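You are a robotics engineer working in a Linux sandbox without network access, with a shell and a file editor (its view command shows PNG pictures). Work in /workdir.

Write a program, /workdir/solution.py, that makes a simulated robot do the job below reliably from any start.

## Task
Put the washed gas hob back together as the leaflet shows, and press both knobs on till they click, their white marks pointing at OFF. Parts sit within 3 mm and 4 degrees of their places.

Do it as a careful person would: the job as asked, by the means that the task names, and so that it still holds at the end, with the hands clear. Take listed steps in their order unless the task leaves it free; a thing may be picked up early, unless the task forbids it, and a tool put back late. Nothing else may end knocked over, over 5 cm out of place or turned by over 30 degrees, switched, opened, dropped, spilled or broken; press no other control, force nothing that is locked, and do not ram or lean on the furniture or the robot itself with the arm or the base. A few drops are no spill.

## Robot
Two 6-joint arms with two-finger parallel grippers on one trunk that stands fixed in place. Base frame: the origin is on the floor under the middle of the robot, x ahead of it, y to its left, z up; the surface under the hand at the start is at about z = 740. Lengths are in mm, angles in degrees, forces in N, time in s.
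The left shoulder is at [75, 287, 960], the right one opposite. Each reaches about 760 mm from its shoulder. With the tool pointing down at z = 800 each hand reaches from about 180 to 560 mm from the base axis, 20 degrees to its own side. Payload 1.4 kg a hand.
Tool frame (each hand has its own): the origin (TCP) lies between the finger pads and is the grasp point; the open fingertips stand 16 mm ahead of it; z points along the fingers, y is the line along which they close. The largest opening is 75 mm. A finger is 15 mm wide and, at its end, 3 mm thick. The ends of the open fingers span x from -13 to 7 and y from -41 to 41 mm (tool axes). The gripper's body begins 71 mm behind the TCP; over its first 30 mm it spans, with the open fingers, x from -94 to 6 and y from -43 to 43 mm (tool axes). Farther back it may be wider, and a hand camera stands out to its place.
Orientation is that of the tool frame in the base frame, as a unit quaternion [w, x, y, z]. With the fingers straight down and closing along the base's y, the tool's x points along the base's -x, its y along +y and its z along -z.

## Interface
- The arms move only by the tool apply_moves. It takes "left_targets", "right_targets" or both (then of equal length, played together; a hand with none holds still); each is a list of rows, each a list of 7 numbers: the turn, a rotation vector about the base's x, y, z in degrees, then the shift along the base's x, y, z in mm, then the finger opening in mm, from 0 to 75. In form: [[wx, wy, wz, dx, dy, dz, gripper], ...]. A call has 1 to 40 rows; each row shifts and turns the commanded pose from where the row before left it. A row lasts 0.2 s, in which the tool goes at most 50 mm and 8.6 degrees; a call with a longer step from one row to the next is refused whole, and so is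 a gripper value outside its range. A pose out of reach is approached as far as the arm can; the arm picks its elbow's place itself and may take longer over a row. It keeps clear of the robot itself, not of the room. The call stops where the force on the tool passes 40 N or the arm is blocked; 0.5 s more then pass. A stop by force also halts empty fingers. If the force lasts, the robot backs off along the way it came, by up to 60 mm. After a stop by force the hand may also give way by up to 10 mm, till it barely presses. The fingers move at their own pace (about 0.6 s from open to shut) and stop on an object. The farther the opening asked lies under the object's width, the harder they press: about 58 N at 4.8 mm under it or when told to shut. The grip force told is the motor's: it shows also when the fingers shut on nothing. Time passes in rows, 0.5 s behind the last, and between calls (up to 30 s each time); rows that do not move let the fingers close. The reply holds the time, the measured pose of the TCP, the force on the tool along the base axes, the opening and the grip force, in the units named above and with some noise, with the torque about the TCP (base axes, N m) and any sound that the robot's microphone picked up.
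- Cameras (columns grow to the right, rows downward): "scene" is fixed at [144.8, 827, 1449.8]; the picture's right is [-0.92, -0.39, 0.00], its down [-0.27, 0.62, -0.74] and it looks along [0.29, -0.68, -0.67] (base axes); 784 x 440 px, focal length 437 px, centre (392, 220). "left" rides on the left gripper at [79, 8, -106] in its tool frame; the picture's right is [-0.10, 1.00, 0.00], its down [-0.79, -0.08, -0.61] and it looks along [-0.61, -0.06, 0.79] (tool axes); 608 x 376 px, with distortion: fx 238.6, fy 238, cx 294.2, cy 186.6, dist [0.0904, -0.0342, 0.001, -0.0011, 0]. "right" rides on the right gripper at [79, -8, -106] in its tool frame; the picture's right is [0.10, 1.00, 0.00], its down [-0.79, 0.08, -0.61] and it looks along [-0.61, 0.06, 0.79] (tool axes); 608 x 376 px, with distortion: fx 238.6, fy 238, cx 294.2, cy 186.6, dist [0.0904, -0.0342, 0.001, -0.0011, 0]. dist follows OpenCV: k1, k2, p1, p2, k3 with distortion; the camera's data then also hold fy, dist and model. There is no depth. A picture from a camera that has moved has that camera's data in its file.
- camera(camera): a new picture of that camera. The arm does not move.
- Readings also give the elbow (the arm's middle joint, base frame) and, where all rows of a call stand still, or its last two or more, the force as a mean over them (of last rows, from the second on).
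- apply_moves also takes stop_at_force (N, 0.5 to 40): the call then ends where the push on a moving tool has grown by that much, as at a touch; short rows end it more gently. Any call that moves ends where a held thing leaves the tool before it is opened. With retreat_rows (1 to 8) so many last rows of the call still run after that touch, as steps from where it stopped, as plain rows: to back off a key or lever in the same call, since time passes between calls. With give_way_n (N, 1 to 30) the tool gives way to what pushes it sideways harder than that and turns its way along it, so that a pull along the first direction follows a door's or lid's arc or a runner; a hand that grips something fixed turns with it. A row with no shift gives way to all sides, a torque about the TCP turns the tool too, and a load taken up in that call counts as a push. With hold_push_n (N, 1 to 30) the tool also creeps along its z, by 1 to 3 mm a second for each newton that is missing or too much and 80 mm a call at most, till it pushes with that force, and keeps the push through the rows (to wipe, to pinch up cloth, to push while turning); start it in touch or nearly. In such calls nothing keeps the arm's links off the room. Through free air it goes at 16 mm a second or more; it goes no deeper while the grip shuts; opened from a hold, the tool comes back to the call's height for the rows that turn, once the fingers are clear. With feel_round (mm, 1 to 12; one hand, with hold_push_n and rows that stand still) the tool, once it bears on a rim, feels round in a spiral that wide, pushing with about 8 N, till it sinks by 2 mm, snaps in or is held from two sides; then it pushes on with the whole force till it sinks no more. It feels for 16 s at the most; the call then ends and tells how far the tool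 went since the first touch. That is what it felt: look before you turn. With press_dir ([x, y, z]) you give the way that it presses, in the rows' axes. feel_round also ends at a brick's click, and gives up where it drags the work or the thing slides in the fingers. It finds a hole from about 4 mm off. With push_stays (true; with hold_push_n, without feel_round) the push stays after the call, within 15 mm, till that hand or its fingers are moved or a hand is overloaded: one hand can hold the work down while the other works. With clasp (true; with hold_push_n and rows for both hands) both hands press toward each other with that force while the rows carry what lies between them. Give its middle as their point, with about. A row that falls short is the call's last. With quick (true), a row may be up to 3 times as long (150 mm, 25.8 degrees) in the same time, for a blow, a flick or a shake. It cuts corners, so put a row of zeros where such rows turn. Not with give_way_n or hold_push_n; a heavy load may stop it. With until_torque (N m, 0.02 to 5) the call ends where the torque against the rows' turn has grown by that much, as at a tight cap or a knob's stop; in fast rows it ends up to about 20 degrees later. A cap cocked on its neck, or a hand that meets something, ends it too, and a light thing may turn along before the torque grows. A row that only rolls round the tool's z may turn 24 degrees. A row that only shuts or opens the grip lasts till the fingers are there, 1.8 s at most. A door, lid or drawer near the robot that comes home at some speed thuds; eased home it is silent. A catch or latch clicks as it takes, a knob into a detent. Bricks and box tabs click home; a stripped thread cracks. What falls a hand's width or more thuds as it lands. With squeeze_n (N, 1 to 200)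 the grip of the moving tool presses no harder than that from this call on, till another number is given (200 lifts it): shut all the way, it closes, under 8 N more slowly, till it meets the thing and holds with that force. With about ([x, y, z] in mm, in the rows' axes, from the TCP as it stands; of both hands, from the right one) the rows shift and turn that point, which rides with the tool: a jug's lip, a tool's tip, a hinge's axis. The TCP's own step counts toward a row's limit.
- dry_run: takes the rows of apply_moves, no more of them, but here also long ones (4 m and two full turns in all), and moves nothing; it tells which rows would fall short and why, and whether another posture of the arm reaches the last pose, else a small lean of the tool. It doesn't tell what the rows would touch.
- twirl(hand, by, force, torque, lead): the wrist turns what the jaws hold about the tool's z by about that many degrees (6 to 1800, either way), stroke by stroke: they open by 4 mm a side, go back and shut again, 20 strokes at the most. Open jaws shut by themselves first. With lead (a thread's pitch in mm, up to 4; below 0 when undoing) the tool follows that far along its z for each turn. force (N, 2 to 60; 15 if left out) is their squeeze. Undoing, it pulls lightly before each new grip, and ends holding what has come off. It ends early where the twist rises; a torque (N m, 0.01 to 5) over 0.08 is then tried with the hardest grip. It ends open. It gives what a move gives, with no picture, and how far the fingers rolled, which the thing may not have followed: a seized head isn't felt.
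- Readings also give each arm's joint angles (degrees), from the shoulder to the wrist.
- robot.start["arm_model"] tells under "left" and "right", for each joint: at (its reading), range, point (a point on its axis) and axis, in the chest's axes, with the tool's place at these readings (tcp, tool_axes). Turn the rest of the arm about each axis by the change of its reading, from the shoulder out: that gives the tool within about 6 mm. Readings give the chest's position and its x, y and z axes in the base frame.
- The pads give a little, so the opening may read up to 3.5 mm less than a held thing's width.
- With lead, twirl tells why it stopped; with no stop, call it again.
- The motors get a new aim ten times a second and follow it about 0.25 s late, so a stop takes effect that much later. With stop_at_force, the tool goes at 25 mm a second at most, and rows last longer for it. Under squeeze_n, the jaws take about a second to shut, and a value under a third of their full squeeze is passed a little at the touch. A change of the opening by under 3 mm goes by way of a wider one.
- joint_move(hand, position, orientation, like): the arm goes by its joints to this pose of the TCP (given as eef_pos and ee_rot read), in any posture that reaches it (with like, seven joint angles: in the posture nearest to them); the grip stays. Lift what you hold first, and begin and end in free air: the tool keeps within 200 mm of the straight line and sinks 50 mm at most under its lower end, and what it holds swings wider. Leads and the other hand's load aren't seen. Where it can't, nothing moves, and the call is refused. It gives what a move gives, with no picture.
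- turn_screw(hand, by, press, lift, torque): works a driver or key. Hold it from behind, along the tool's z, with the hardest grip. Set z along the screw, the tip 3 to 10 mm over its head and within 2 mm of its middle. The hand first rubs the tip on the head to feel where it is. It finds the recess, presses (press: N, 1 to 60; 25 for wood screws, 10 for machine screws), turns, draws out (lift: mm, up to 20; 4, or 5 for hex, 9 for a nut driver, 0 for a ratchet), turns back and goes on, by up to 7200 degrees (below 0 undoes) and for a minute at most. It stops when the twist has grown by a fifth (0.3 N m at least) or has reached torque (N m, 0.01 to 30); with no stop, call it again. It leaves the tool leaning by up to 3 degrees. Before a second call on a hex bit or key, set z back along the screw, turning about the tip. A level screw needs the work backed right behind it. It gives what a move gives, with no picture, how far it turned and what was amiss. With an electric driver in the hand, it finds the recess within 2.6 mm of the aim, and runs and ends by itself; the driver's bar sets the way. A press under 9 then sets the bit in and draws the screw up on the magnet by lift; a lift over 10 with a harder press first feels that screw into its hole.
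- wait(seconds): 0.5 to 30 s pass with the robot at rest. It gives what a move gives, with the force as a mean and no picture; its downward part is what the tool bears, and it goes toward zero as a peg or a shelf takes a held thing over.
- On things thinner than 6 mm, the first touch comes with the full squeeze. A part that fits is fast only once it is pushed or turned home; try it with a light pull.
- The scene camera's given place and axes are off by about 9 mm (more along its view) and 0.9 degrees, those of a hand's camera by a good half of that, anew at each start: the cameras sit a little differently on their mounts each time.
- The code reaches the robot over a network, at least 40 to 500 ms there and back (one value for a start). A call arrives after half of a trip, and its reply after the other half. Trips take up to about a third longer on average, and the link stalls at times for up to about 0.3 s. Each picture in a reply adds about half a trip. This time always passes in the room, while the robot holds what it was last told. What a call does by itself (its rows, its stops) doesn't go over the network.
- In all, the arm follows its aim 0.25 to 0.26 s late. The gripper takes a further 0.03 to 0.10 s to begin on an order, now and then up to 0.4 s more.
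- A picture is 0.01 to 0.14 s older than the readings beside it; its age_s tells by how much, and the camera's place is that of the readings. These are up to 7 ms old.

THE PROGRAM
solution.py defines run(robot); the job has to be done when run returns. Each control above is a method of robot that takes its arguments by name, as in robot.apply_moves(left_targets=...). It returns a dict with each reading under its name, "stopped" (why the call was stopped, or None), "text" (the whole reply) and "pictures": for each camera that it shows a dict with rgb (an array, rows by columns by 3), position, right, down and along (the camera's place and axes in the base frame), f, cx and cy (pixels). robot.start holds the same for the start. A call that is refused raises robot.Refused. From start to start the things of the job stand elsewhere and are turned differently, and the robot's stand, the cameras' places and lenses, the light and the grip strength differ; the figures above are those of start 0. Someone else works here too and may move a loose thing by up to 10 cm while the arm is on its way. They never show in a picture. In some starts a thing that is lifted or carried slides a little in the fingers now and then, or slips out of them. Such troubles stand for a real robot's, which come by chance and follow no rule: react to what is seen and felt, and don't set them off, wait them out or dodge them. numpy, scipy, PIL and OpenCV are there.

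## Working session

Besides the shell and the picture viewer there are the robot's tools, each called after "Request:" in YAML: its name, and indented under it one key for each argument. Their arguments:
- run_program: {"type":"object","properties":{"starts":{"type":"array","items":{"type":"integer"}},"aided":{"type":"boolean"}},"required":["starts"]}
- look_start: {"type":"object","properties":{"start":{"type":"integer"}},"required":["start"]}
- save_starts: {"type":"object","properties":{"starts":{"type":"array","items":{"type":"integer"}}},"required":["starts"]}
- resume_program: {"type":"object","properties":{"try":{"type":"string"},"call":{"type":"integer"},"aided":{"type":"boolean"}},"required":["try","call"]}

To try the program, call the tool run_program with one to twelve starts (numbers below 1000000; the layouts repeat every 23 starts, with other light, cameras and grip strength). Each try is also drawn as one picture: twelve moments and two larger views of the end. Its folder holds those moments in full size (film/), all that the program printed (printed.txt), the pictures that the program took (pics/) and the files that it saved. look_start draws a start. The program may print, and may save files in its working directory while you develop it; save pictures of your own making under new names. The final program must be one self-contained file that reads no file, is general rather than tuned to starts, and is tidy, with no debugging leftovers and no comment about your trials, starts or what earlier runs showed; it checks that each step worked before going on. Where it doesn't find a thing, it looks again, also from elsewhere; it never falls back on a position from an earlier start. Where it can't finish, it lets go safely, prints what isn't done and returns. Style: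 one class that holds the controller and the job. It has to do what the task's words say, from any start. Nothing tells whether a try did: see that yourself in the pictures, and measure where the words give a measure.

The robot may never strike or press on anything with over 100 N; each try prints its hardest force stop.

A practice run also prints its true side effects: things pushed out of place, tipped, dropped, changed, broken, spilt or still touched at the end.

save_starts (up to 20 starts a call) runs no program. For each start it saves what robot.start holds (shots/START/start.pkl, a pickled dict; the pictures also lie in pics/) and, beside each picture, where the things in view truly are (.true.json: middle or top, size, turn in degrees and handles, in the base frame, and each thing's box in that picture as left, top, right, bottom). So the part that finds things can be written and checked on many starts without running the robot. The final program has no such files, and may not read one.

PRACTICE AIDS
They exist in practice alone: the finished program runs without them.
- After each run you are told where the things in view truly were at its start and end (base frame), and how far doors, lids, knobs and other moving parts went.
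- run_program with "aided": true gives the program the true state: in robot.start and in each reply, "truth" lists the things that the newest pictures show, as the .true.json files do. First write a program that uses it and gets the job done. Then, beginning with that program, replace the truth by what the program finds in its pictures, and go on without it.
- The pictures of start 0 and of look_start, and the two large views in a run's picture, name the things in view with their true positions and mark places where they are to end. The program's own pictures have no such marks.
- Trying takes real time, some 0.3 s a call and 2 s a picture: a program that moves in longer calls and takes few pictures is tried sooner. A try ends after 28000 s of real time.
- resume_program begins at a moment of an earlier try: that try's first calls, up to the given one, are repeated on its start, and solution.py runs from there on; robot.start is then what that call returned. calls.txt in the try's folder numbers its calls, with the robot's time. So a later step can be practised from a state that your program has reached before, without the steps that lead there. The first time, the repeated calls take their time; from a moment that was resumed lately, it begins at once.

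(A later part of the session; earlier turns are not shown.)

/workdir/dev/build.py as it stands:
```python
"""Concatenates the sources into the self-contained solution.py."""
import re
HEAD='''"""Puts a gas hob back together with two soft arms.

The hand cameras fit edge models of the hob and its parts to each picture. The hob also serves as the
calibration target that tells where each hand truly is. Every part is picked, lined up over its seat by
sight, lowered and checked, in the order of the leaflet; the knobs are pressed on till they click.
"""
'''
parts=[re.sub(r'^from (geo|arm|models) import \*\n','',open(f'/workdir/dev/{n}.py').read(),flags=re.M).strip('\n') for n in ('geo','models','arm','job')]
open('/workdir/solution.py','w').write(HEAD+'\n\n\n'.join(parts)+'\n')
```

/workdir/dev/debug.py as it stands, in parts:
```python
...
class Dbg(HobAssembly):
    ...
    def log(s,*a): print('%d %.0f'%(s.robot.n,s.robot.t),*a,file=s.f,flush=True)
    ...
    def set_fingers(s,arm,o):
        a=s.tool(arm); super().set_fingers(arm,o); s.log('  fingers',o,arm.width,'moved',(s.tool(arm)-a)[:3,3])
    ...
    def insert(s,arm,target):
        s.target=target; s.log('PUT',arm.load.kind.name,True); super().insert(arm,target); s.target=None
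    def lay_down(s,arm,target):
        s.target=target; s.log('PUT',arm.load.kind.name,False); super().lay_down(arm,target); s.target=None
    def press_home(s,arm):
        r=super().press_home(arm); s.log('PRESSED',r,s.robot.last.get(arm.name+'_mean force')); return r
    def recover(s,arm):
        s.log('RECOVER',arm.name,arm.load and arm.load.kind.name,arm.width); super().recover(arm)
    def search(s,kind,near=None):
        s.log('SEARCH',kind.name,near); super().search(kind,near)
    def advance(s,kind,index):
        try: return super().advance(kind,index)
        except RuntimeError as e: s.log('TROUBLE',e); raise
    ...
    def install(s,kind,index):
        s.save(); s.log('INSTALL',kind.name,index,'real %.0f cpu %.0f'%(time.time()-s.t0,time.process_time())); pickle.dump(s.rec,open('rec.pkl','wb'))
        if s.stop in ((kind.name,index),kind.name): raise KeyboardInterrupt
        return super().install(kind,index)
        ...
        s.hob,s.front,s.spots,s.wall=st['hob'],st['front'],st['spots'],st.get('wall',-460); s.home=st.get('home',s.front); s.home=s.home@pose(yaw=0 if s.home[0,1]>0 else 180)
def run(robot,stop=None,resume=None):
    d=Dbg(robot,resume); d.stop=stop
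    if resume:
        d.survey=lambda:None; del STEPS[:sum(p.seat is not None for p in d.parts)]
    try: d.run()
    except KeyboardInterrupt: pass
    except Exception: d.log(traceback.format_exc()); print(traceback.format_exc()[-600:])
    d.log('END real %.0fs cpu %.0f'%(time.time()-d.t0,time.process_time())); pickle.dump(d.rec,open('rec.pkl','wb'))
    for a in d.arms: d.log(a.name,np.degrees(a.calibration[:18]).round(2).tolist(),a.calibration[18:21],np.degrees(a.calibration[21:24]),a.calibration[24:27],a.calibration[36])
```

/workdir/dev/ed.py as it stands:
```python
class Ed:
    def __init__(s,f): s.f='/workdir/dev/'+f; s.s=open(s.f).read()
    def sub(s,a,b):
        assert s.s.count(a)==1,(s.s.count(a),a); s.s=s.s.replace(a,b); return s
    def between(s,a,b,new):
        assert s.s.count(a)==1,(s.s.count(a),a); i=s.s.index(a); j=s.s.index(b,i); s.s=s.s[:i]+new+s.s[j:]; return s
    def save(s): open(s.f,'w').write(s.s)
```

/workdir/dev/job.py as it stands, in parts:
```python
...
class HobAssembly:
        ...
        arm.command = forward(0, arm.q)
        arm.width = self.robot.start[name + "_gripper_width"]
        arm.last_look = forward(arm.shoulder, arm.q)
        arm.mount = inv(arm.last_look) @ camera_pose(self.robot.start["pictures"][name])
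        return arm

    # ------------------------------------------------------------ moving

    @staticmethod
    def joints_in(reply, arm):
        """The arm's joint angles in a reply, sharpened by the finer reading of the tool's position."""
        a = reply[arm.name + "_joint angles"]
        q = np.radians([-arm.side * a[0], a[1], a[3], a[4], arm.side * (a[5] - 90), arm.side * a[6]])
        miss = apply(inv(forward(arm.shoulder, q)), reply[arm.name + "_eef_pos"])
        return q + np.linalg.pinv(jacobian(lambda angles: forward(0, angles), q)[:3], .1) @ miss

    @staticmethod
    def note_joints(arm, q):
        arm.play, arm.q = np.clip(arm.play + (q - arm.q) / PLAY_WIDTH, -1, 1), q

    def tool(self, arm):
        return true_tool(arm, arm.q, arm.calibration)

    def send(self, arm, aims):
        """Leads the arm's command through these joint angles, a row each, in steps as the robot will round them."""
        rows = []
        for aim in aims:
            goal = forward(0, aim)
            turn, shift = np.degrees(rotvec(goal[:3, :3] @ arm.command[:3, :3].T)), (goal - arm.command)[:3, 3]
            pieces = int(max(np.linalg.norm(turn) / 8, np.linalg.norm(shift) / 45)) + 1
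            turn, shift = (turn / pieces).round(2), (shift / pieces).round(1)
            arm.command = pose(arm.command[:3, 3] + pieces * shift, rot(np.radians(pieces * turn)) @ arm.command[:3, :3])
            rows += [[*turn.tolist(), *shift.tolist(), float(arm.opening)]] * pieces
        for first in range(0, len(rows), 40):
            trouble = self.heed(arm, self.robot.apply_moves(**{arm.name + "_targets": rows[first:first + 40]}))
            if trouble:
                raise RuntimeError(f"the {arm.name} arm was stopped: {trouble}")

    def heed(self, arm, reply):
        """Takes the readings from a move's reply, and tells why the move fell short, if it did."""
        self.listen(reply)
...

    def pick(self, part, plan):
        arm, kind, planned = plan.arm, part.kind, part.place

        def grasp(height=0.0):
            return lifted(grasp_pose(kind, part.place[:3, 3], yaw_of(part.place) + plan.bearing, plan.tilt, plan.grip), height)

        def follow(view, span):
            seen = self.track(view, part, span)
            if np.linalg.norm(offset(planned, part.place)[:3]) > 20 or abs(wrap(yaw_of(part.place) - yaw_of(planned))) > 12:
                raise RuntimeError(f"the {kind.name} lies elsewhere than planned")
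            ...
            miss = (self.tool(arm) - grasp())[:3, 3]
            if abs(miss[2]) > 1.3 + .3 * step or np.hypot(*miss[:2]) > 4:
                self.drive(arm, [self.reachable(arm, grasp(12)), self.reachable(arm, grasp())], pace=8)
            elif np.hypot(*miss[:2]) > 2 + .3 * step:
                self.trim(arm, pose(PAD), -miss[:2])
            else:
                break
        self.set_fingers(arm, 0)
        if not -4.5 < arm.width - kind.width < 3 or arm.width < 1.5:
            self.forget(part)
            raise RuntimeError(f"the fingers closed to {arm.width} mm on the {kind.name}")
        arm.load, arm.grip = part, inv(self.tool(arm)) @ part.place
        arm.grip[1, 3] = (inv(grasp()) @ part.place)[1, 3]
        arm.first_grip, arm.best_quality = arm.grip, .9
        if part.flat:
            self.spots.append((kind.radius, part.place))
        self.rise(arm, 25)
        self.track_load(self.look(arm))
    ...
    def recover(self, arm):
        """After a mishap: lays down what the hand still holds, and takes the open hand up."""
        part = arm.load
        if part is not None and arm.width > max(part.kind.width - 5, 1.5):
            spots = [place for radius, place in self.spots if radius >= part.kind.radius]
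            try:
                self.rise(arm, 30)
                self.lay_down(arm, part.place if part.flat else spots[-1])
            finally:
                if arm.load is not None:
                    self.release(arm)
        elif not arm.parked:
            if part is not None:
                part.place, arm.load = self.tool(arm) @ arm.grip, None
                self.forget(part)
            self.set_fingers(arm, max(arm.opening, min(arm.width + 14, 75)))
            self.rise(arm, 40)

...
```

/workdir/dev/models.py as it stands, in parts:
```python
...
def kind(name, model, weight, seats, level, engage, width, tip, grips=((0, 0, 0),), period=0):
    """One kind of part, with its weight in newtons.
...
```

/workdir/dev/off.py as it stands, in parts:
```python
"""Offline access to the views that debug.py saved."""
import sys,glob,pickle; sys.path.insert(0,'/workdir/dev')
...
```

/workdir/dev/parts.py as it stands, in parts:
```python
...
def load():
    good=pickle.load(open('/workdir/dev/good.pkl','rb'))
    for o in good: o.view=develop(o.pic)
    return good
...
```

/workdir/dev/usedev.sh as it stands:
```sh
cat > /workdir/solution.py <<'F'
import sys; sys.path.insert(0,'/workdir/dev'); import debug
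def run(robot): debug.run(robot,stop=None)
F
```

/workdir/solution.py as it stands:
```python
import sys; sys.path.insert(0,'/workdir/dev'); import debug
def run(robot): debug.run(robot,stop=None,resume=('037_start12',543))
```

```bash
cd /workdir; grep -h SLID runs/02[8-9]*/log.txt runs/03[0-2]*/log.txt | cut -c1-150 | head -40; grep -h "fingers 0 " runs/03[0-2]*/log.txt | awk '{print $5}' | sort -n | uniq -c | awk '{printf "%s:%s ",$2,$1}'
```

```text
40 139   load q 0.52 0.75 SLID [0.7 -0.2 3.4 | 2.6 -0.6 0.0] 
142 381   load q 0.43 0.62 SLID [0.2 -0.1 -0.7 | 1.0 0.0 0.0] off [2.1 -2.5 15.2 | 0.1 -0.6 -0.2]
165 432   load q 0.36 0.65 SLID [-0.9 0.0 -0.4 | -0.4 1.9 0.0] off [3.1 0.8 21.0 | -0.0 0.6 -0.2]
209 533   load q 0.52 0.92 SLID [-4.0 -0.0 -4.2 | 0.2 5.0 -0.2] off [-10.2 -1.0 22.4 | -0.0 6.1 -0.0]
48 146   load q 0.30 0.78 SLID [3.7 -1.5 2.0 | 1.5 -0.4 -0.0] 
179 429   load q 0.51 0.91 SLID [-0.3 0.2 -1.2 | -1.1 2.2 -0.0] off [2.1 -2.7 31.5 | -1.0 1.9 -0.2]
66 182   load q 0.05 0.59 SLID [2.8 0.5 4.1 | -3.3 -0.7 -0.0] 
362 793   load q 0.35 0.67 SLID [0.5 -0.3 2.0 | 0.5 0.2 0.3] off [0.2 2.7 21.9 | 1.9 0.5 0.4]
40 131   load q 0.15 0.59 SLID [4.3 0.1 2.4 | 2.7 0.3 -0.0] 
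62 178   load q 0.10 0.59 SLID [2.3 0.1 3.6 | -2.7 0.1 0.0] 
119 299   load q 0.46 0.60 SLID [-1.0 -0.9 -0.4 | -0.8 0.2 0.0] off [-0.8 -0.4 0.9 | -0.4 0.1 0.0]
158 382   load q 0.28 0.72 SLID [-0.6 -1.3 0.3 | -2.2 1.1 -0.0] off [-0.0 -1.6 10.0 | -1.7 0.7 0.0]
117 316   load q 0.54 0.73 SLID [-0.1 -0.5 0.4 | 1.7 -1.4 -0.0] off [-1.5 1.0 29.6 | 1.3 -1.0 0.1]
119 318   load q 0.63 0.76 SLID [-0.7 -0.6 -0.0 | -1.6 1.7 0.0] off [-2.9 -1.8 12.8 | -1.6 2.0 0.1]
161 409   load q 0.62 0.87 SLID [-0.6 -0.0 -0.6 | -0.3 2.0 -0.0] 
64 178   load q 0.27 0.65 SLID [4.8 -0.3 2.2 | -2.7 0.5 -0.0] off [4.5 2.7 43.2 | -2.0 0.7 0.3]
117 277   load q 0.66 0.79 SLID [-0.6 1.1 0.3 | -0.1 -0.5 -0.0] off [0.8 -0.3 0.6 | -0.3 -0.4 -0.2]
65 167   load q 0.12 0.56 SLID [5.9 0.3 3.6 | 4.0 -0.8 -0.0] 
120 273   load q 0.50 0.81 SLID [-0.8 -0.7 -0.6 | 0.2 -1.0 -0.0] off [0.1 -0.3 0.3 | 0.2 -0.9 0.3]
158 351   load q 0.36 0.71 SLID [-0.1 0.3 -1.2 | -1.9 0.8 0.0] off [0.8 1.1 12.5 | -0.9 0.3 -0.1]
180 398   load q 0.55 0.77 SLID [-0.0 -0.3 -0.4 | 1.2 1.4 -0.0] off [3.1 -3.0 17.0 | 0.6 0.5 0.1]
72 194   load q 0.10 0.70 SLID [3.5 1.2 2.9 | -3.0 -1.2 -0.0] 
131 346   load q 0.50 0.74 SLID [-0.5 -0.9 -0.7 | 1.9 -0.5 0.0] off [0.4 2.7 17.2 | 3.0 -1.3 0.1]
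42 131   load q 0.12 0.72 SLID [4.8 1.8 2.9 | -2.3 -1.6 -0.0] 
62 170   load q 0.42 0.54 SLID [-2.5 -0.2 2.2 | -2.2 -1.0 0.0] 
187 395   load q 0.21 0.55 SLID [-0.7 -0.3 -0.7 | -2.3 2.6 0.0] off [-0.7 -2.4 30.5 | -1.9 2.2 -0.2]
40 127   load q 0.29 0.64 SLID [1.2 0.2 2.7 | 2.5 0.8 0.0] 
60 169   load q 0.08 0.53 SLID [3.6 0.1 3.1 | -2.4 -1.0 -0.0] 
120 291   load q 0.66 0.79 SLID [-0.8 1.6 0.4 | -0.0 0.2 -0.0] off [-0.8 1.3 15.7 | -0.1 1.0 -0.1]
127 302   load q 0.54 0.70 SLID [-0.3 0.2 -0.2 | -1.8 -0.7 0.0] off [0.1 0.2 1.9 | -1.6 0.1 -0.0]
167 374   load q 0.44 0.61 SLID [0.2 -1.1 -1.0 | -1.2 0.8 -0.0] off [0.5 -2.6 17.6 | -1.8 0.2 -0.1]
169 378   load q 0.34 0.59 SLID [-0.6 0.6 0.1 | 1.2 1.4 0.0] off [0.5 -2.6 -0.9 | -0.2 1.8 -0.1]
263 559   load q 0.50 0.71 SLID [-0.1 0.4 0.0 | 0.5 -0.1 -0.0] off [-0.2 -0.9 -0.7 | 1.0 0.4 -0.2]
42 128   load q 0.20 0.76 SLID [2.3 0.9 3.4 | -3.1 -1.7 -0.0] 
155 355   load q 0.29 0.70 SLID [-1.2 0.5 0.0 | -0.1 0.1 -0.0] off [0.9 -1.2 0.1 | -0.5 0.1 -0.2]
168 382   load q 0.59 0.76 SLID [1.2 0.6 -1.6 | -0.5 1.6 0.0] 
418 817   load q 0.60 0.85 SLID [1.4 0.2 0.3 | -0.5 1.4 0.0] off [9.3 3.5 6.9 | -0.1 -0.5 0.3]
133 303   load q 0.51 0.68 SLID [0.4 0.3 0.8 | 1.2 -1.1 0.0] off [0.8 0.3 1.0 | 1.8 -1.6 -0.3]
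40 126   load q 0.06 0.69 SLID [3.8 0.2 4.2 | 3.9 -0.4 0.0] 
141 317   load q 0.58 0.83 SLID [-0.5 0.3 -0.7 | 0.6 0.9 0.0] off [0.5 -0.7 -0.3 | 0.6 1.0 0.1]
2.4:1 2.5:1 2.6:1 2.7:3 2.9:1 3.1:3 3.2:5 3.3:1 3.4:4 3.5:2 3.6:1 3.7:1 3.8:5 3.9:1 4.1:1 4.2:1 6.5:1 6.6:8 6.7:6 6.8:21 30.9:1 31.0:2 31.1:1 31.2:1 31.3:5 31.4:2 31.5:1 31.6:2 31.7:2 31.9:7 32.0:3 32.1:2 32.2:2 32.3:1 32.4:1 37.4:2 37.8:3 38.0:1 38.1:1 38.2:3 38.4:3 38.5:1 38.6:8 38.7:1 38.8:1 38.9:6 41.8:2 42.1:2 42.2:3 42.3:1 42.4:1 42.6:6 42.8:6 42.9:4 43.0:1 43.2:3 43.3:4 43.4:2 43.5:1 55.5:1 55.7:1 55.8:2 55.9:1 56.2:1 56.3:1 56.8:2 56.9:5 57.0:9 57.1:1 57.2:3 57.3:2 57.4:2 57.5:2 57.6:1 57.7:1 57.8:1 
```

```bash
cd /workdir; grep -l "left the tool" runs/*/log.txt; grep -B8 -A25 "left the tool" runs/*/log.txt | cut -d- -f2- | cut -c1-170 | head -60; grep -l "leant" runs/*/log.txt; grep -l "force on the tool passed" runs/*/log.txt;  grep -l "would meet" runs/*/log.txt
```

```text
runs/020_start8/log.txt
369 648   drive [2.5 0.6 1. ] err [-0.6  0.8 -0.4] bias [ 0.1  0.2  0.3 -0.3  0.1  0. ]
370 648 look 157 left hob 0.85 127 innov [0.1 -0.2 0.0 | 0.0 0.0 0.0]
370 648   examine large burner cap q 0.70 share 0.70 n 51 [-0.2 0.2 0.1 | -0.0 -0.1 -0.0]
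371 650   fingers 0 57.4 moved [ 0.3  0.5 -0. ]
372 652   drive [-0.4 -0.9 24.7] err [-8.3  3.4 -7.8] bias [ 0.1 -0.2  0.  -0.8  0.1  0. ]
373 652 look 158 left hob 0.89 213 innov [0.1 -0.0 -0.0 | 0.0 0.1 -0.0]
373 652   load q 0.95 0.00  [-0.4 0.1 -0.3 | 0.2 0.5 0.0] 
373 652 PUT large burner cap True
runs/020_start8/log.txt:374 656   REPLY ['stopped in row 13 (left hand): the held thing left the tool; the commanded pose is now the measured one']
runs/020_start8/log.txt:374 656 TROUBLE the left arm was stopped: stopped in row 13 (left hand): the held thing left the tool; the commanded pose is now the measured one
374 656 RECOVER left large burner cap 0.0
375 657   fingers 14.0 14.1 moved [-2.5  1.4 -1.9]
376 659   drive [-0.  0. 40.] err [-0.8  0.8  2.5] bias [ 0.1  0.4 -0.6 -0.2  0.1  0. ]
376 659 RECOVER right None 57.8
376 659 SEARCH large burner cap [444.3 171.5 803.5]
377 663   cross left [387.  192.  972.6] err [ 1.7  2.4 -0.2]
378 663 look 159 left hob 0.91 531 innov [-0.1 0.1 -0.1 | -0.0 -0.1 0.0]
378 663   found large burner cap [433.6 195.4 739.9] yaw -0 q 0.89
378 663 collect 0.4s missing []
378 663 PLAN large burner cap left grip (0, 0, 0) tilt 40 az 10 -> -31 cost 3.3 final [654.4  74.4 814. ] 0.2s
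379 668   cross left [426.5 194.1 799.2] err [3.9 1.7 5.1]
380 668 look 160 left hob 0.92 325 innov [0.4 -0.5 -0.5 | 0.2 -0.0 0.1]
380 668   examine large burner cap q 0.74 share 0.74 n 53 [0.4 0.2 0.2 | -0.0 -0.2 0.0]
381 670   drive [ -2.5   0.7 -23. ] err [ 1.7 -1.5  4.2] bias [ 0.1  0.7 -0.7 -0.   0.1  0. ]
382 672   drive [ -2.3   0.2 -21.5] err [1.1 0.1 1.2] bias [ 0.1  0.8 -0.7  0.3  0.1  0. ]
383 672 look 161 left hob 0.90 130 innov [-0.3 0.3 0.0 | -0.1 -0.0 -0.1]
383 672   examine large burner cap q 0.69 share 0.69 n 50 [0.3 -0.1 0.1 | 0.2 -0.2 -0.0]
384 674   fingers 0 56.6 moved [-0.1 -0.2  0. ]
385 676   drive [-0.2 -0.8 24.9] err [-7.6  3.9 -6.6] bias [ 0.1  0.5 -1.  -0.2  0.1  0. ]
386 676 look 162 left hob 0.86 241 innov [0.2 0.1 0.4 | -0.1 0.1 0.0]
386 676   load q 1.00 0.00  [-0.2 0.0 -0.1 | -0.2 0.2 -0.0] 
386 676 PUT large burner cap True
387 682   cross left [649.2  77.4 871.4] err [-4.7  1.4 -3. ]
388 682 look 163 left hob 0.93 253 innov [0.1 0.3 0.1 | 0.0 0.0 -0.0]
388 682   load q 0.54 0.60  [-0.1 -0.3 -0.2 | -0.5 0.2 0.0] off [-4.7 -2.0 28.7 | -0.2 0.8 0.2]
runs/025_start5/log.txt
runs/017_start3/log.txt
runs/020_start8/log.txt
runs/037_start12/log.txt
runs/038_start12/log.txt
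runs/039_start12/log.txt
runs/040_start12/log.txt
runs/009_start3/log.txt
runs/010_start3/log.txt
runs/030_start40/log.txt
runs/030_start63/log.txt
runs/032_start40/log.txt
```

```bash
cd /workdir; python3 - <<'E'
import cv2,numpy as np
rng=np.random.default_rng(0); bad=0
for i in range(200):
    P=np.array([(-159,102,4),(-27,102,4),(27,102,4),(159,102,4.)]); 
    R=cv2.Rodrigues(rng.normal(size=3)*.4)[0]; p=P@R.T+[0,0,400]; xy=p[:,:2]/p[:,2:]+rng.normal(size=(4,2))*.02
    try:
        ok,t,a=cv2.solvePnP(P,xy,np.eye(3),None,flags=cv2.SOLVEPNP_SQPNP)
        if not ok or t is None or not np.isfinite(t).all(): bad+=1
    except cv2.error as e: bad+=1; m=str(e)
print(bad, m if bad else '')
E
python3 dev/build.py; awk '{ if (length($0)>120) n++; if (length($0)>m) m=length($0) } END {print n, m, NR}' solution.py; python3 -m pyflakes solution.py 2>&1 | head
```

```text
0 
32 132 1498
python3.13: No module named pyflakes
```

```bash
cd /workdir/dev; PYTHONPATH=. python3 - <<'E'
from ed import Ed
e=Ed('job.py')
e.sub('''                raise RuntimeError(f"the {arm.name} arm was stopped: {trouble}")
''','''                raise RuntimeError(f"the {arm.name} arm was stopped: {trouble}")
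            if arm.load is not None and not self.is_gripped(arm, arm.load):
                raise RuntimeError(f"the {arm.load.kind.name} has slipped out of the fingers")
''')
e.sub('''    def pick(self, part, plan):
''','''    @staticmethod
    def is_gripped(arm, part):
        return max(part.kind.width - 5, 1.5) < arm.width < part.kind.width + 3

    def pick(self, part, plan):
''')
e.sub('''        if not -4.5 < arm.width - kind.width < 3 or arm.width < 1.5:
''','''        if not self.is_gripped(arm, part):
''')
e.sub('''        if part is not None and arm.width > max(part.kind.width - 5, 1.5):
''','''        if part is not None and self.is_gripped(arm, part):
''')
e.save()
E
cd ..; python3 - <<'E'
import pickle,glob,re
# widths while carrying: look at the saved views
import collections
w=collections.defaultdict(list)
for f in glob.glob('runs/03[02]*/v/[0-9]*.pkl')+glob.glob('runs/02[89]*/v/[0-9]*.pkl'):
    d=pickle.load(open(f,'rb'))
    for k,p,held,seat in d['parts']:
        if held: w[k].append(d['width'])
for k in sorted(w): print(k,min(w[k]),max(w[k]),len(w[k]))
E
```

```text
0 2.3 4.2 296
1 55.2 57.2 158
2 41.6 43.0 166
3 56.7 57.8 144
4 42.6 43.5 154
5 6.6 6.9 562
6 37.4 38.9 303
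7 30.7 32.4 284
```

```bash
cd /workdir/dev; PYTHONPATH=. python3 - <<'E'
from ed import Ed
e=Ed('debug.py')
e.sub('''        s.target=target; s.log('PUT',arm.load.kind.name,True); super().insert(arm,target); s.target=None
''','''        s.target=target; s.log('PUT',arm.load.kind.name,True)
        if s.drops and (arm.load.kind.name,s.index) not in s.dropped: s.dropped.add((arm.load.kind.name,s.index)); s.armed=True
        super().insert(arm,target); s.target=None
    drops=None; armed=False; dropped=set(); rng=np.random.default_rng(1)
    def send(s,arm,aims):
        if s.armed and arm.load is not None:
            s.armed=False; share=s.rng.uniform(*s.drops); super().send(arm,aims[:max(int(share*len(aims)),2)])
            s.log('DROP',arm.load.kind.name,'%.2f'%share,(s.tool(arm)@arm.grip)[:3,3]); s.set_fingers(arm,arm.width+8); s.set_fingers(arm,0)
            raise RuntimeError('dropped on purpose')
        super().send(arm,aims)
''')
e.sub('''        s.save(); s.log('INSTALL',''','''        s.index=index; s.save(); s.log('INSTALL',''')
e.sub('''def run(robot,stop=None,resume=None):
    d=Dbg(robot,resume); d.stop=stop''','''def run(robot,stop=None,resume=None,drops=None):
    d=Dbg(robot,resume); d.stop=stop; d.drops=drops; d.rng=np.random.default_rng(int(abs(robot.start['left_eef_pos'][0])*10))''')
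e.save()
E
cd ..; sh dev/usedev.sh
```

```text
(no output)
```

Request:
run_program:
  starts: [86,35,109]
  aided: true

```text
start 86: the program ran to its end; ended at 943 s after 464 calls; force stops 0; side effects: none; picture: runs/041_start86/film.png
truly, at the start (base frame, mm): gas hob middle [418.0, 102.0, 776.0], turned -84.0 degrees; drip ring middle [282.0, 421.0, 748.0], turned -98.0 degrees; large burner crown middle [227.0, -213.0, 749.0], turned -91.0 degrees; large burner cap middle [202.0, 219.0, 748.0], turned 8.0 degrees; pan support middle [479.0, 424.0, 765.0], turned 54.0 degrees; knob bezel middle [232.0, 148.0, 744.0], turned -90.0 degrees; drip ring middle [222.0, -347.0, 748.0], turned 159.0 degrees; small burner crown middle [212.0, 316.0, 749.0], turned 89.0 degrees; small burner cap middle [312.0, -216.0, 748.0], turned -81.0 degrees; pan support middle [546.0, -281.0, 765.0], turned 100.0 degrees; knob bezel middle [222.0, 91.0, 744.0], turned -1.0 degrees; hob knob middle [219.0, 18.0, 755.0], turned -73.0 degrees; hob knob middle [381.0, -262.0, 755.0], turned -137.0 degrees; leaflet middle [683.0, 48.0, 873.0], turned -92.0 degrees
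truly, at the end (base frame, mm): gas hob middle [418.0, 102.0, 776.0], turned -84.0 degrees; drip ring middle [442.0, 198.0, 798.0], turned -174.0 degrees; large burner crown middle [441.0, 198.0, 811.0], turned -160.0 degrees; large burner cap middle [441.0, 198.0, 822.0], turned 43.0 degrees; pan support middle [443.0, 197.0, 815.0], turned 6.0 degrees; knob bezel middle [321.0, 185.0, 794.0], turned -134.0 degrees; drip ring middle [462.0, 13.0, 798.0], turned -91.0 degrees; small burner crown middle [461.0, 12.0, 811.0], turned 115.0 degrees; small burner cap middle [461.0, 13.0, 822.0], turned -75.0 degrees; pan support middle [462.0, 13.0, 815.0], turned -174.0 degrees; knob bezel middle [340.0, 0.0, 794.0], turned 55.0 degrees; hob knob middle [320.0, 185.0, 814.0], turned -83.0 degrees; hob knob middle [340.0, 0.0, 814.0], turned -84.0 degrees
Trying again: the right arm was stopped: stopped in row 1 (right hand): the held thing left the tool; the commanded pose is now the measured one
Trying again: the knob bezel does not go down into its place
The hob is put together.

start 35: the program ran to its end; ended at 1468 s after 674 calls; force stops 0; side effects: none; picture: runs/041_start35/film.png
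truly, at the start (base frame, mm): gas hob middle [658.0, -8.0, 776.0], turned 90.0 degrees; drip ring middle [455.0, 468.0, 748.0], turned 40.0 degrees; large burner crown middle [414.0, -211.0, 749.0], turned -79.0 degrees; large burner cap middle [467.0, 313.0, 748.0], turned -78.0 degrees; pan support middle [636.0, 392.0, 765.0], turned 165.0 degrees; knob bezel middle [412.0, 156.0, 744.0], turned -27.0 degrees; drip ring middle [462.0, -353.0, 748.0], turned 87.0 degrees; small burner crown middle [386.0, 293.0, 749.0], turned 177.0 degrees; small burner cap middle [476.0, -94.0, 748.0], turned -112.0 degrees; pan support middle [636.0, -321.0, 765.0], turned 80.0 degrees; knob bezel middle [427.0, -25.0, 744.0], turned -100.0 degrees; hob knob middle [445.0, 41.0, 755.0], turned -47.0 degrees; hob knob middle [487.0, -182.0, 755.0], turned 55.0 degrees
truly, at the end (base frame, mm): gas hob middle [648.0, -33.0, 776.0], turned 92.0 degrees; drip ring middle [609.0, 58.0, 798.0], turned 2.0 degrees; large burner crown middle [618.0, -126.0, 811.0], turned -60.0 degrees; large burner cap middle [617.0, -126.0, 822.0], turned -103.0 degrees; pan support middle [610.0, 58.0, 815.0], turned -178.0 degrees; knob bezel middle [732.0, 63.0, 794.0], turned -13.0 degrees; drip ring middle [617.0, -126.0, 798.0], turned 122.0 degrees; small burner crown middle [610.0, 58.0, 811.0], turned 119.0 degrees; small burner cap middle [610.0, 58.0, 822.0], turned -91.0 degrees; pan support middle [618.0, -126.0, 815.0], turned 92.0 degrees; knob bezel middle [740.0, -122.0, 794.0], turned -127.0 degrees; hob knob middle [732.0, 64.0, 814.0], turned 92.0 degrees; hob knob middle [740.0, -122.0, 814.0], turned 93.0 degrees
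Trying again: the left arm was stopped: stopped in row 7 (left hand): the held thing left the tool; the commanded pose is now the measured one
The hob is put together.

start 109: the program ran to its end; ended at 827 s after 402 calls; force stops 0; side effects: none; picture: runs/041_start109/film.png
truly, at the start (base frame, mm): gas hob middle [418.0, 102.0, 776.0], turned -84.0 degrees; drip ring middle [282.0, 421.0, 748.0], turned -98.0 degrees; large burner crown middle [227.0, -213.0, 749.0], turned -91.0 degrees; large burner cap middle [203.0, 219.0, 748.0], turned 8.0 degrees; pan support middle [479.0, 424.0, 765.0], turned 54.0 degrees; knob bezel middle [232.0, 148.0, 744.0], turned -90.0 degrees; drip ring middle [221.0, -347.0, 748.0], turned 159.0 degrees; small burner crown middle [212.0, 315.0, 749.0], turned 89.0 degrees; small burner cap middle [312.0, -217.0, 748.0], turned -81.0 degrees; pan support middle [545.0, -281.0, 765.0], turned 100.0 degrees; knob bezel middle [222.0, 90.0, 744.0], turned -1.0 degrees; hob knob middle [219.0, 18.0, 755.0], turned -73.0 degrees; hob knob middle [381.0, -262.0, 755.0], turned -137.0 degrees; leaflet middle [683.0, 48.0, 873.0], turned -92.0 degrees
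truly, at the end (base frame, mm): gas hob middle [418.0, 102.0, 776.0], turned -84.0 degrees; drip ring middle [443.0, 197.0, 798.0], turned -171.0 degrees; large burner crown middle [441.0, 197.0, 811.0], turned -146.0 degrees; large burner cap middle [442.0, 197.0, 822.0], turned 54.0 degrees; pan support middle [443.0, 198.0, 815.0], turned 6.0 degrees; knob bezel middle [320.0, 186.0, 794.0], turned -144.0 degrees; drip ring middle [461.0, 14.0, 798.0], turned -91.0 degrees; small burner crown middle [461.0, 13.0, 811.0], turned 114.0 degrees; small burner cap middle [462.0, 14.0, 822.0], turned -105.0 degrees; pan support middle [462.0, 13.0, 815.0], turned 96.0 degrees; knob bezel middle [339.0, 0.0, 794.0], turned 55.0 degrees; hob knob middle [321.0, 185.0, 814.0], turned -83.0 degrees; hob knob middle [340.0, 0.0, 814.0], turned -84.0 degrees
Trying again: the left arm was stopped: left hand out of reach, approached as far as the arm can
The hob is put together.
```

```bash
cd /workdir; for r in 041_start86 041_start35 041_start109; do echo == $r; grep -E "TROUBLE|SEARCH|left the tool|found|heard|leant|END|out of reach" runs/$r/log.txt | awk '$1>30' | cut -c1-190; done
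```

```text
== 041_start86
31 82   found small burner cap [ 294.9 -218.4  739.7] yaw 0 q 0.89
31 82   found pan support [459.7 422.3 740.2] yaw -35 q 0.89
31 82   found pan support [ 529.2 -281.5  740.3] yaw 10 q 0.89
31 82   found hob knob [201.4  16.6 739.5] yaw -72 q 0.87
31 82   found hob knob [ 364.6 -264.   739.6] yaw -132 q 0.82
31 82   found large burner crown [ 209.9 -215.2  740.5] yaw -0 q 0.80
31 82   found large burner cap [183.2 216.6 739.7] yaw -0 q 0.79
31 82   found knob bezel [204.2  88.9 740.1] yaw -0 q 0.71
31 82   found small burner crown [192.6 312.8 739.9] yaw 0 q 0.68
31 82   found drip ring [261.2 418.6 739.8] yaw -0 q 0.62
31 82   found knob bezel [206.  146.8 740. ] yaw 0 q 0.48
31 82   found drip ring [ 204.7 -350.1  740.3] yaw 0 q 0.43
250 538   REPLY ['stopped in row 1 (right hand): the held thing left the tool; the commanded pose is now the measured one']
250 538 TROUBLE the right arm was stopped: stopped in row 1 (right hand): the held thing left the tool; the commanded pose is now the measured one
253 542 SEARCH pan support [ 533.2 -279.8  774.7]
255 545   found pan support [ 519.9 -283.2  740.9] yaw 11 q 0.89
331 681 TROUBLE the knob bezel does not go down into its place
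431 874   REPLY ['heard: snap']
433 878   REPLY ["left hand out of reach, approached as far as the arm can: row 1 (row 1: the arm can't take that pose from this posture; short by 0.0 mm and 4.0 degrees)"]
456 924   REPLY ['heard: snap']
464 943 END real 711s cpu 105
== 041_start35
31 78   found hob knob [451.   45.2 739.5] yaw -47 q 0.90
31 78   found hob knob [ 494.5 -176.7  740.2] yaw 56 q 0.89
31 78   found large burner cap [468.5 318.  739.9] yaw 0 q 0.88
31 78   found small burner cap [482.5 -88.1 739.9] yaw -0 q 0.88
31 78   found pan support [637.  398.3 740.3] yaw -14 q 0.87
31 78   found pan support [ 644.7 -314.3  740.7] yaw -10 q 0.87
31 78   found knob bezel [416.3 161.1 740.1] yaw 0 q 0.82
31 78   found knob bezel [433.4 -19.7 739.8] yaw -0 q 0.80
31 78   found drip ring [ 472.1 -347.9  739.7] yaw -0 q 0.69
31 78   found large burner crown [ 421.9 -207.5  739.8] yaw -0 q 0.68
31 78   found drip ring [455.2 473.  740. ] yaw -0 q 0.65
31 78   found small burner crown [388.8 296.6 740.1] yaw 0 q 0.30
66 174   REPLY ['stopped in row 7 (left hand): the held thing left the tool; the commanded pose is now the measured one']
66 174 TROUBLE the left arm was stopped: stopped in row 7 (left hand): the held thing left the tool; the commanded pose is now the measured one
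69 179 SEARCH drip ring [457.3 473.6 765. ]
71 182   found drip ring [455.5 475.1 739.9] yaw -0 q 0.63
529 1114   REPLY ['heard: snap']
571 1205   REPLY ['heard: snap']
674 1468 END real 1652s cpu 147
== 041_start109
31 78   found pan support [461.2 422.8 740.1] yaw -36 q 0.89
31 78   found pan support [ 525.6 -282.   740.5] yaw 10 q 0.89
31 78   found large burner cap [183.5 219.2 739.9] yaw -0 q 0.87
31 78   found hob knob [200.5  19.2 739.5] yaw -74 q 0.86
31 78   found small burner cap [ 292. -217.  740.] yaw -0 q 0.83
31 78   found hob knob [ 362.  -262.6  739.6] yaw -140 q 0.83
31 78   found drip ring [263.3 420.1 739.6] yaw -0 q 0.82
31 78   found large burner crown [ 207.2 -213.   740.3] yaw -0 q 0.81
31 78   found knob bezel [203.3  91.3 740.2] yaw 0 q 0.75
31 78   found knob bezel [213.  149.7 739.8] yaw -0 q 0.74
31 78   found small burner crown [193.5 314.5 739.9] yaw -0 q 0.72
31 78   found drip ring [ 201.2 -347.8  740.2] yaw -0 q 0.35
84 222   REPLY ["left hand out of reach, approached as far as the arm can: row 4 (row 4: the arm would meet the robot's body; short by 3.0 mm and 0.0 degrees)"]
84 222 TROUBLE the left arm was stopped: left hand out of reach, approached as far as the arm can
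370 764   REPLY ['heard: snap']
372 768   REPLY ["left hand out of reach, approached as far as the arm can: row 1 (row 1: the arm can't take that pose from this posture; short by 0.0 mm and 4.0 degrees)"]
394 809   REPLY ['heard: snap']
402 827 END real 627s cpu 92
```

```bash
cd /workdir; W=170 dev/lg 041_start86 240 262 ; echo ...; W=170 dev/lg 041_start86 300 375 'look |examine'
```

```text
240 look 96 left hob 0.86 216 innov [-0.5 0.1 0 | 0 -0.1 -0.0]
240 examine pan support q 0.87 share 0.87 n 258 [0.6 0.4 -0.4 | -0.1 0 0.0]
240 examine pan support q 0.87 share 0.87 n 258 [0.6 0.6 -0.5 | -0.1 0 0.0]
240 SEATED pan support True [0.6 0.4 -0.4 | -0.1 0 0.0]
240 INSTALL pan support 1 real 366 cpu 63
240 PLAN pan support right grip (-47, 0, 0) tilt 11 az 10 -> 6 cost 0.6 final [443. 11.5 791.] 0.1s
241 cross left [220. 430. 1020.] err [-1.5 -1.5 -2.4]
242 cross right [480.1 -290.6 835.] err [-1.5 -2.2 0.5]
243 look 97 right hob 0.87 61 innov [0.1 -0.1 0.2 | -0.1 0.1 -0.1]
243 examine pan support q 1.00 share 1.00 n 417 [-0.8 -0.4 0.7 | -0.2 0.1 -0.1]
244 drive [1.1 0.8 -17.5] err [0.7 1.1 0.] bias [0. -0.3 0.4 -0.3 0.1 0.]
245 drive [-1.2 0.4 -27.7] err [0.4 -0.6 0.7] bias [0. -0.2 0.4 -0.3 0.1 0.]
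246 look 98 right hob 0.46 32 innov [0 0 0 | 0 0 0.0]
246 examine pan support q 1.00 share 1.00 n 319 [-0.2 1.5 -0.3 | 0.1 0 0.3]
247 fingers 0 6.7 moved [-0.4 0.6 -0.4]
248 drive [0. -0.3 25.] err [-2.4 0.4 -0.1] bias [0. 0. -0. -0.1 0.1 0.]
249 look 99 right hob 0.28 23 innov [0 0 0 | 0 0 0.0]
249 load q 0.05 0.19 [0 0 0 | 0 0 0.0] 
249 PUT pan support True
250 REPLY ['stopped in row 1 (right hand): the held thing left the tool; the commanded pose is now the measured one']
250 TROUBLE the right arm was stopped: stopped in row 1 (right hand): the held thing left the tool; the commanded pose is now the measured one
250 RECOVER left None 19.7
250 RECOVER right pan support 0.0
251 fingers 14.0 13.9 moved [-0.5 -0. -0.4]
253 drive [0.2 0.1 40.2] err [-1.7 -0.6 -2.8] bias [0. -0.1 0. -0.2 0.1 0.]
253 SEARCH pan support [533.2 -279.8 774.7]
254 cross right [471.7 -284. 942.7] err [-0.6 -1.2 -3.3]
255 look 100 right hob 0.66 64 innov [0.2 0.5 -0.2 | -0.1 0 -0.0]
255 found pan support [519.9 -283.2 740.9] yaw 11 q 0.89
255 collect 5.8s missing []
255 PLAN pan support right grip (-47, 0, 0) tilt 11 az -79 -> 6 cost 1.8 final [443. 11.5 791.] 0.0s
256 cross right [510.7 -234.1 835.6] err [-0.4 -0.8 1.1]
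257 look 101 right hob 0.00 0 innov [-0.2 -0.3 0.2 | 0.1 0 0.0]
257 examine pan support q 1.00 share 1.00 n 426 [0.8 1.8 -0.1 | -0.2 0 0.1]
258 drive [1.2 2.3 -19.1] err [1.5 0.7 1.4] bias [-0. -0.1 0. -0.1 0.1 0.]
259 drive [-1.8 0.4 -28.9] err [1.4 -0.6 1.1] bias [-0. 0. -0.1 0.1 0.1 0.]
260 look 102 right hob 0.00 0 innov [0 0 0 | 0 0 0.0]
260 examine pan support q 1.00 share 1.00 n 315 [0.3 1.5 -0.1 | 0.1 0 0.1]
260 trim [-1.4 1.6] None
261 drive [-1.4 1.7 0.1] err [0.2 -0.2 -0.3] bias [-0. 0. -0.1 0.1 0.1 0.]
262 look 103 right hob 0.00 0 innov [0 0 0 | 0 0 0.0]
262 examine pan support q 1.00 share 1.00 n 306 [0 0 0.3 | 0 0 0.1]
...
300 load q 0.90 0.00 [0.1 0.1 0.3 | -0.1 0 -0.0] off [-0.2 0.1 6.0 | 0.1 -0.2 0.1]
301 drive [-1. 0.1 20.5] err [0.6 -1.9 -3.4] bias [-0. -0. -0.2 0.4 0. 0.]
302 load q 0.87 0.00 [0 0 0.2 | -0.6 0.1 -0.0] off [-0.1 -2.1 22.5 | -0.7 0.1 0.1]
303 drive [4.5 2.3 -7.3] err [-3. 3. 2.5] bias [-0. -0. -0. 0.2 0. 0.]
304 load q 0.86 0.00 [-0.1 0 0.2 | -0.5 0.1 -0.0] off [-1.3 3.6 18.1 | 1.0 0.2 0.2]
304 trim [0.5 -1.1] None
305 drive [-0.4 -0.5 -0.5] err [0.8 -0.6 0.2] bias [-0. -0. -0. 0.1 0.1 0.]
306 load q 0.83 0.00 [-0.1 0 0.2 | -0.5 0.1 -0.0] off [-0.3 2.8 17.5 | 0.7 0 -0.0]
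307 press [-1.7 -3.1 -23.3] err [0.1 0.3 10.7] bias [-0. -0. -0. 0.1 0.1 0.] F [-1.7 -3.6 5.2]
308 load q 0.89 0.00 [0.1 0.2 0.3 | -0.2 0.1 0.0] off [0.4 -0.4 5.4 | -0.1 -0.1 -0.0]
309 drive [0.1 0.5 21.4] err [-0.9 -0.4 -1.2] bias [-0. -0. -0.1 0.2 0.1 0.]
310 load q 0.85 0.00 [0 0 0.2 | -0.5 0.1 0.0] off [-0.5 -1.4 24.7 | -0.5 0.1 0.1]
311 drive [1.7 3.3 -9.7] err [1.3 0. 0.4] bias [-0. -0.1 0.2 -0.2 0.1 0.]
312 load q 0.86 0.00 [-0.1 0 0.3 | -0.5 0.2 -0.0] off [0.2 3.6 15.9 | 0.6 0 -0.1]
312 trim [-1. -0.4] None
313 drive [-1.5 -0. -0.5] err [0.8 0.2 0.6] bias [-0. -0.1 0.2 -0.1 0.1 0.]
314 load q 0.85 0.00 [-0.1 0 0.3 | -0.4 0.2 0.0] off [-0.1 3.3 15.9 | 0.5 0.1 0.0]
315 press [-1.3 -2.8 -21.7] err [3.2 5.7 13.1] bias [-0. -0.1 0.2 -0.1 0.1 0.] F [-0.4 -1.6 3.7]
316 load q 0.86 0.00 [0.1 0.1 0.3 | -0.3 0.1 -0.0] off [-1.1 7.4 8.0 | 1.4 0 0.0]
317 drive [-4.2 -6.6 19.2] err [0.4 -1.1 -1.1] bias [-0. -0.1 0.2 -0.1 0.1 0.]
318 load q 0.84 0.00 [0 0 0.3 | -0.5 0.1 -0.0] off [0.2 -2.5 25.0 | -0.4 0.3 0.1]
319 drive [3.4 2.3 -10.2] err [-1.8 1.4 0.9] bias [0. -0.1 0.3 -0.3 -0. 0.]
320 load q 0.83 0.00 [-0.1 0 0.3 | -0.5 0.2 -0.0] off [0.1 2.0 16.1 | 0.8 0.1 -0.0]
321 press [-2. -2.7 -22.] err [0.1 -0.4 9.6] bias [0. -0.1 0.3 -0.3 -0. 0.] F [-2. -2.3 5.8]
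322 load q 0.88 0.00 [0.1 0.1 0.3 | -0.3 0.2 0.0] off [-0.1 -1.4 4.0 | -0.2 0.1 0.1]
323 drive [-0.2 1.6 22.8] err [-0.7 -1.7 -1.1] bias [0. -0.1 0.1 -0.3 -0. 0.]
324 load q 0.90 0.00 [0.1 0 0.3 | -0.5 0.1 -0.0] off [-0.1 -2.2 25.0 | -0.5 0.1 0.1]
325 drive [3.7 3.1 -9.9] err [-1. 1.8 1.5] bias [0. -0.1 0.3 -0.4 -0. 0.]
326 load q 0.82 0.00 [-0.1 0 0.3 | -0.5 0.2 0.0] off [-0.5 3.9 17.2 | 0.9 0.2 0.0]
326 trim [-0.3 -0.9] None
327 drive [-1. -0.8 -1.] err [0.6 0.2 -0.] bias [0. -0.1 0.3 -0.2 -0. 0.]
328 load q 0.83 0.00 [0 0 0.3 | -0.6 0.1 0.0] off [-0.4 3.3 16.2 | 0.9 0.1 0.0]
329 press [-1.3 -3. -22.] err [-0. 0.2 11.7] bias [0. -0.1 0.3 -0.2 -0. 0.] F [-1.8 -3.5 6.4]
330 load q 0.89 0.00 [0.1 0.1 0.3 | -0.4 0.2 -0.0] off [0.1 0.3 6.5 | 0.2 0.1 0.0]
331 drive [-0.4 -0.1 20.5] err [-1. -1.7 -2.5] bias [0. -0.1 0.1 -0.1 -0. 0.]
331 TROUBLE the knob bezel does not go down into its place
331 RECOVER left None 19.7
331 RECOVER right knob bezel 38.0
332 drive [-1. 0.6 29.9] err [2. -2.1 -2.3] bias [0. -0.1 -0. 0. -0. 0.]
332 PUT knob bezel False
333 cross right [214.3 137.7 782.1] err [3.4 -0.2 2.4]
334 load q 0.90 0.00 [0 0.1 0.4 | -0.6 0.2 0.0] off [2.3 0 26.8 | -0.2 -0.1 -0.2]
335 drive [-0.7 -0.8 -19.1] err [-0.9 1.7 1.9] bias [-0. -0. 0.2 -0.3 -0. 0.]
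336 press [-1.2 0.5 -11.9] err [2.6 2. 3.9] bias [-0. -0. 0.2 -0.3 -0. 0.] F [-0.8 -0.5 2.1]
337 press [0.2 -0.1 -7.8] err [1.6 3.9 7.7] bias [-0. -0. 0.2 -0.3 -0. 0.] F [-1.4 -1.5 4.8]
338 load q 0.84 0.00 [0.1 0.1 0.4 | -0.4 0.2 0.0] off [4.3 7.7 1.7 | 2.1 -0.8 -0.1]
340 fingers 54 53.9 moved [-1.4 -0.6 0.4]
341 drive [-1. 0.3 32.3] err [1.4 -1.2 -1.9] bias [-0. -0.1 0.2 -0.1 -0. 0.]
341 PLAN knob bezel right grip (0, 0, 0) tilt 27 az 80 -> 36 cost 5.4 final [301.5 183.1 791.] 0.3s
342 cross right [216.9 147.4 797.] err [2.3 -1.7 1.3]
344 drive [-1.5 2.3 -20.2] err [-0.5 0.5 -0.1] bias [0.1 0.1 -0.1 0.2 -0. 0.]
345 drive [-0.5 -0.1 -17.2] err [-0. -1.6 -1.] bias [0.1 0. -0.1 0. -0. 0.]
346 trim [-1.2 1.7] None
347 drive [-0.7 1.6 0.5] err [-0.1 0.9 0.4] bias [0.1 0. -0.1 0.1 0.1 0.]
349 fingers 0 38.3 moved [-0.3 0.9 0.4]
350 drive [-0.8 0.3 25.] err [1.1 -3.2 -3.1] bias [0.1 -0. -0.2 0.1 0.1 0.]
351 load q 0.52 0.75 SLID [0.4 2.3 -0.2 | -1.1 0.8 -0.0] 
351 PUT knob bezel True
352 cross right [296.3 178.9 843.4] err [0.6 2.1 2.6]
353 load q 0.90 0.00 [0 0.1 0.1 | 0.2 0.1 -0.0] off [-2.8 2.4 35.1 | 0.8 0.6 0.3]
354 drive [1.6 -1.7 -20.2] err [-0.9 0.6 1.6] bias [0.1 0.1 -0.1 0.1 -0. 0.]
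355 load q 0.91 0.00 [0 0 0.1 | 0 0.2 -0.0] off [-2.0 2.1 16.3 | 0.6 0.4 0.3]
355 trim [1.1 -0.5] None
356 drive [0.6 -0.3 0.1] err [-0.2 -0.2 0.3] bias [0.1 0.1 -0.1 0.1 0. 0.]
357 load q 0.91 0.00 [0 0 0.1 | 0 0.1 0.0] off [-0.8 1.9 16.8 | 0.6 -0.1 0.1]
358 press [-1.1 -2.7 -22.3] err [0.9 2.9 4.8] bias [0.1 0.1 -0.1 0.1 0. 0.] F [1.3 1.7 4.]
359 load q 0.75 0.75 [0 0 0 | -0.1 0.3 0.0] off [-0.3 1.6 -0.5 | 0 -0.2 0.2]
361 fingers 54 54.2 moved [-0.1 -0.2 -0.]
362 drive [-1.9 0.9 32.2] err [1. -2.9 -3.] bias [0.1 -0. -0.1 -0. 0. 0.]
363 SEATED knob bezel True [0.1 0.3 0.1 | 0 0 -0.0]
363 INSTALL knob bezel 1 real 552 cpu 87
363 PLAN knob bezel right grip (0, 0, 0) tilt -5 az 70 -> 126 cost 5.8 final [321.8 -1.7 791.] 0.4s
364 cross right [204.1 88.7 794.] err [3.9 2.7 1.6]
366 drive [-2.3 -5.5 -19.4] err [-1.4 0.7 0.] bias [0.1 -0.1 0.2 -0.1 0. 0.]
367 drive [-0.6 0.3 -17.6] err [0.9 -0.1 1.6] bias [0.1 -0. 0.2 -0. 0. 0.]
369 fingers 0 38.0 moved [-0.2 -0.1 -0.]
370 drive [-1.4 0.6 25.] err [0.5 -3.2 -1.9] bias [0.1 0. -0.1 0.1 0. 0.]
371 load q 0.92 0.00 [-0.1 -0.1 0 | 0.1 -0.1 0.0] 
371 PUT knob bezel True
372 cross right [321.9 -1.8 842.3] err [-0.9 1.9 0.2]
373 load q 0.81 0.00 [-0.1 -0.1 0 | 0.2 -0.1 0.0] off [1.3 2.5 32.7 | 0.3 -0.3 0.3]
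374 drive [2. 1.1 -17.6] err [1.7 0.1 0.1] bias [0.1 -0.1 0.2 -0.1 -0. 0.]
375 load q 0.83 0.00 [-0.2 -0.2 0 | 0 0 0.0] off [4.4 0.4 15.1 | -0.2 -0.9 0.2]
375 trim [-0.4 -1.3] None
```

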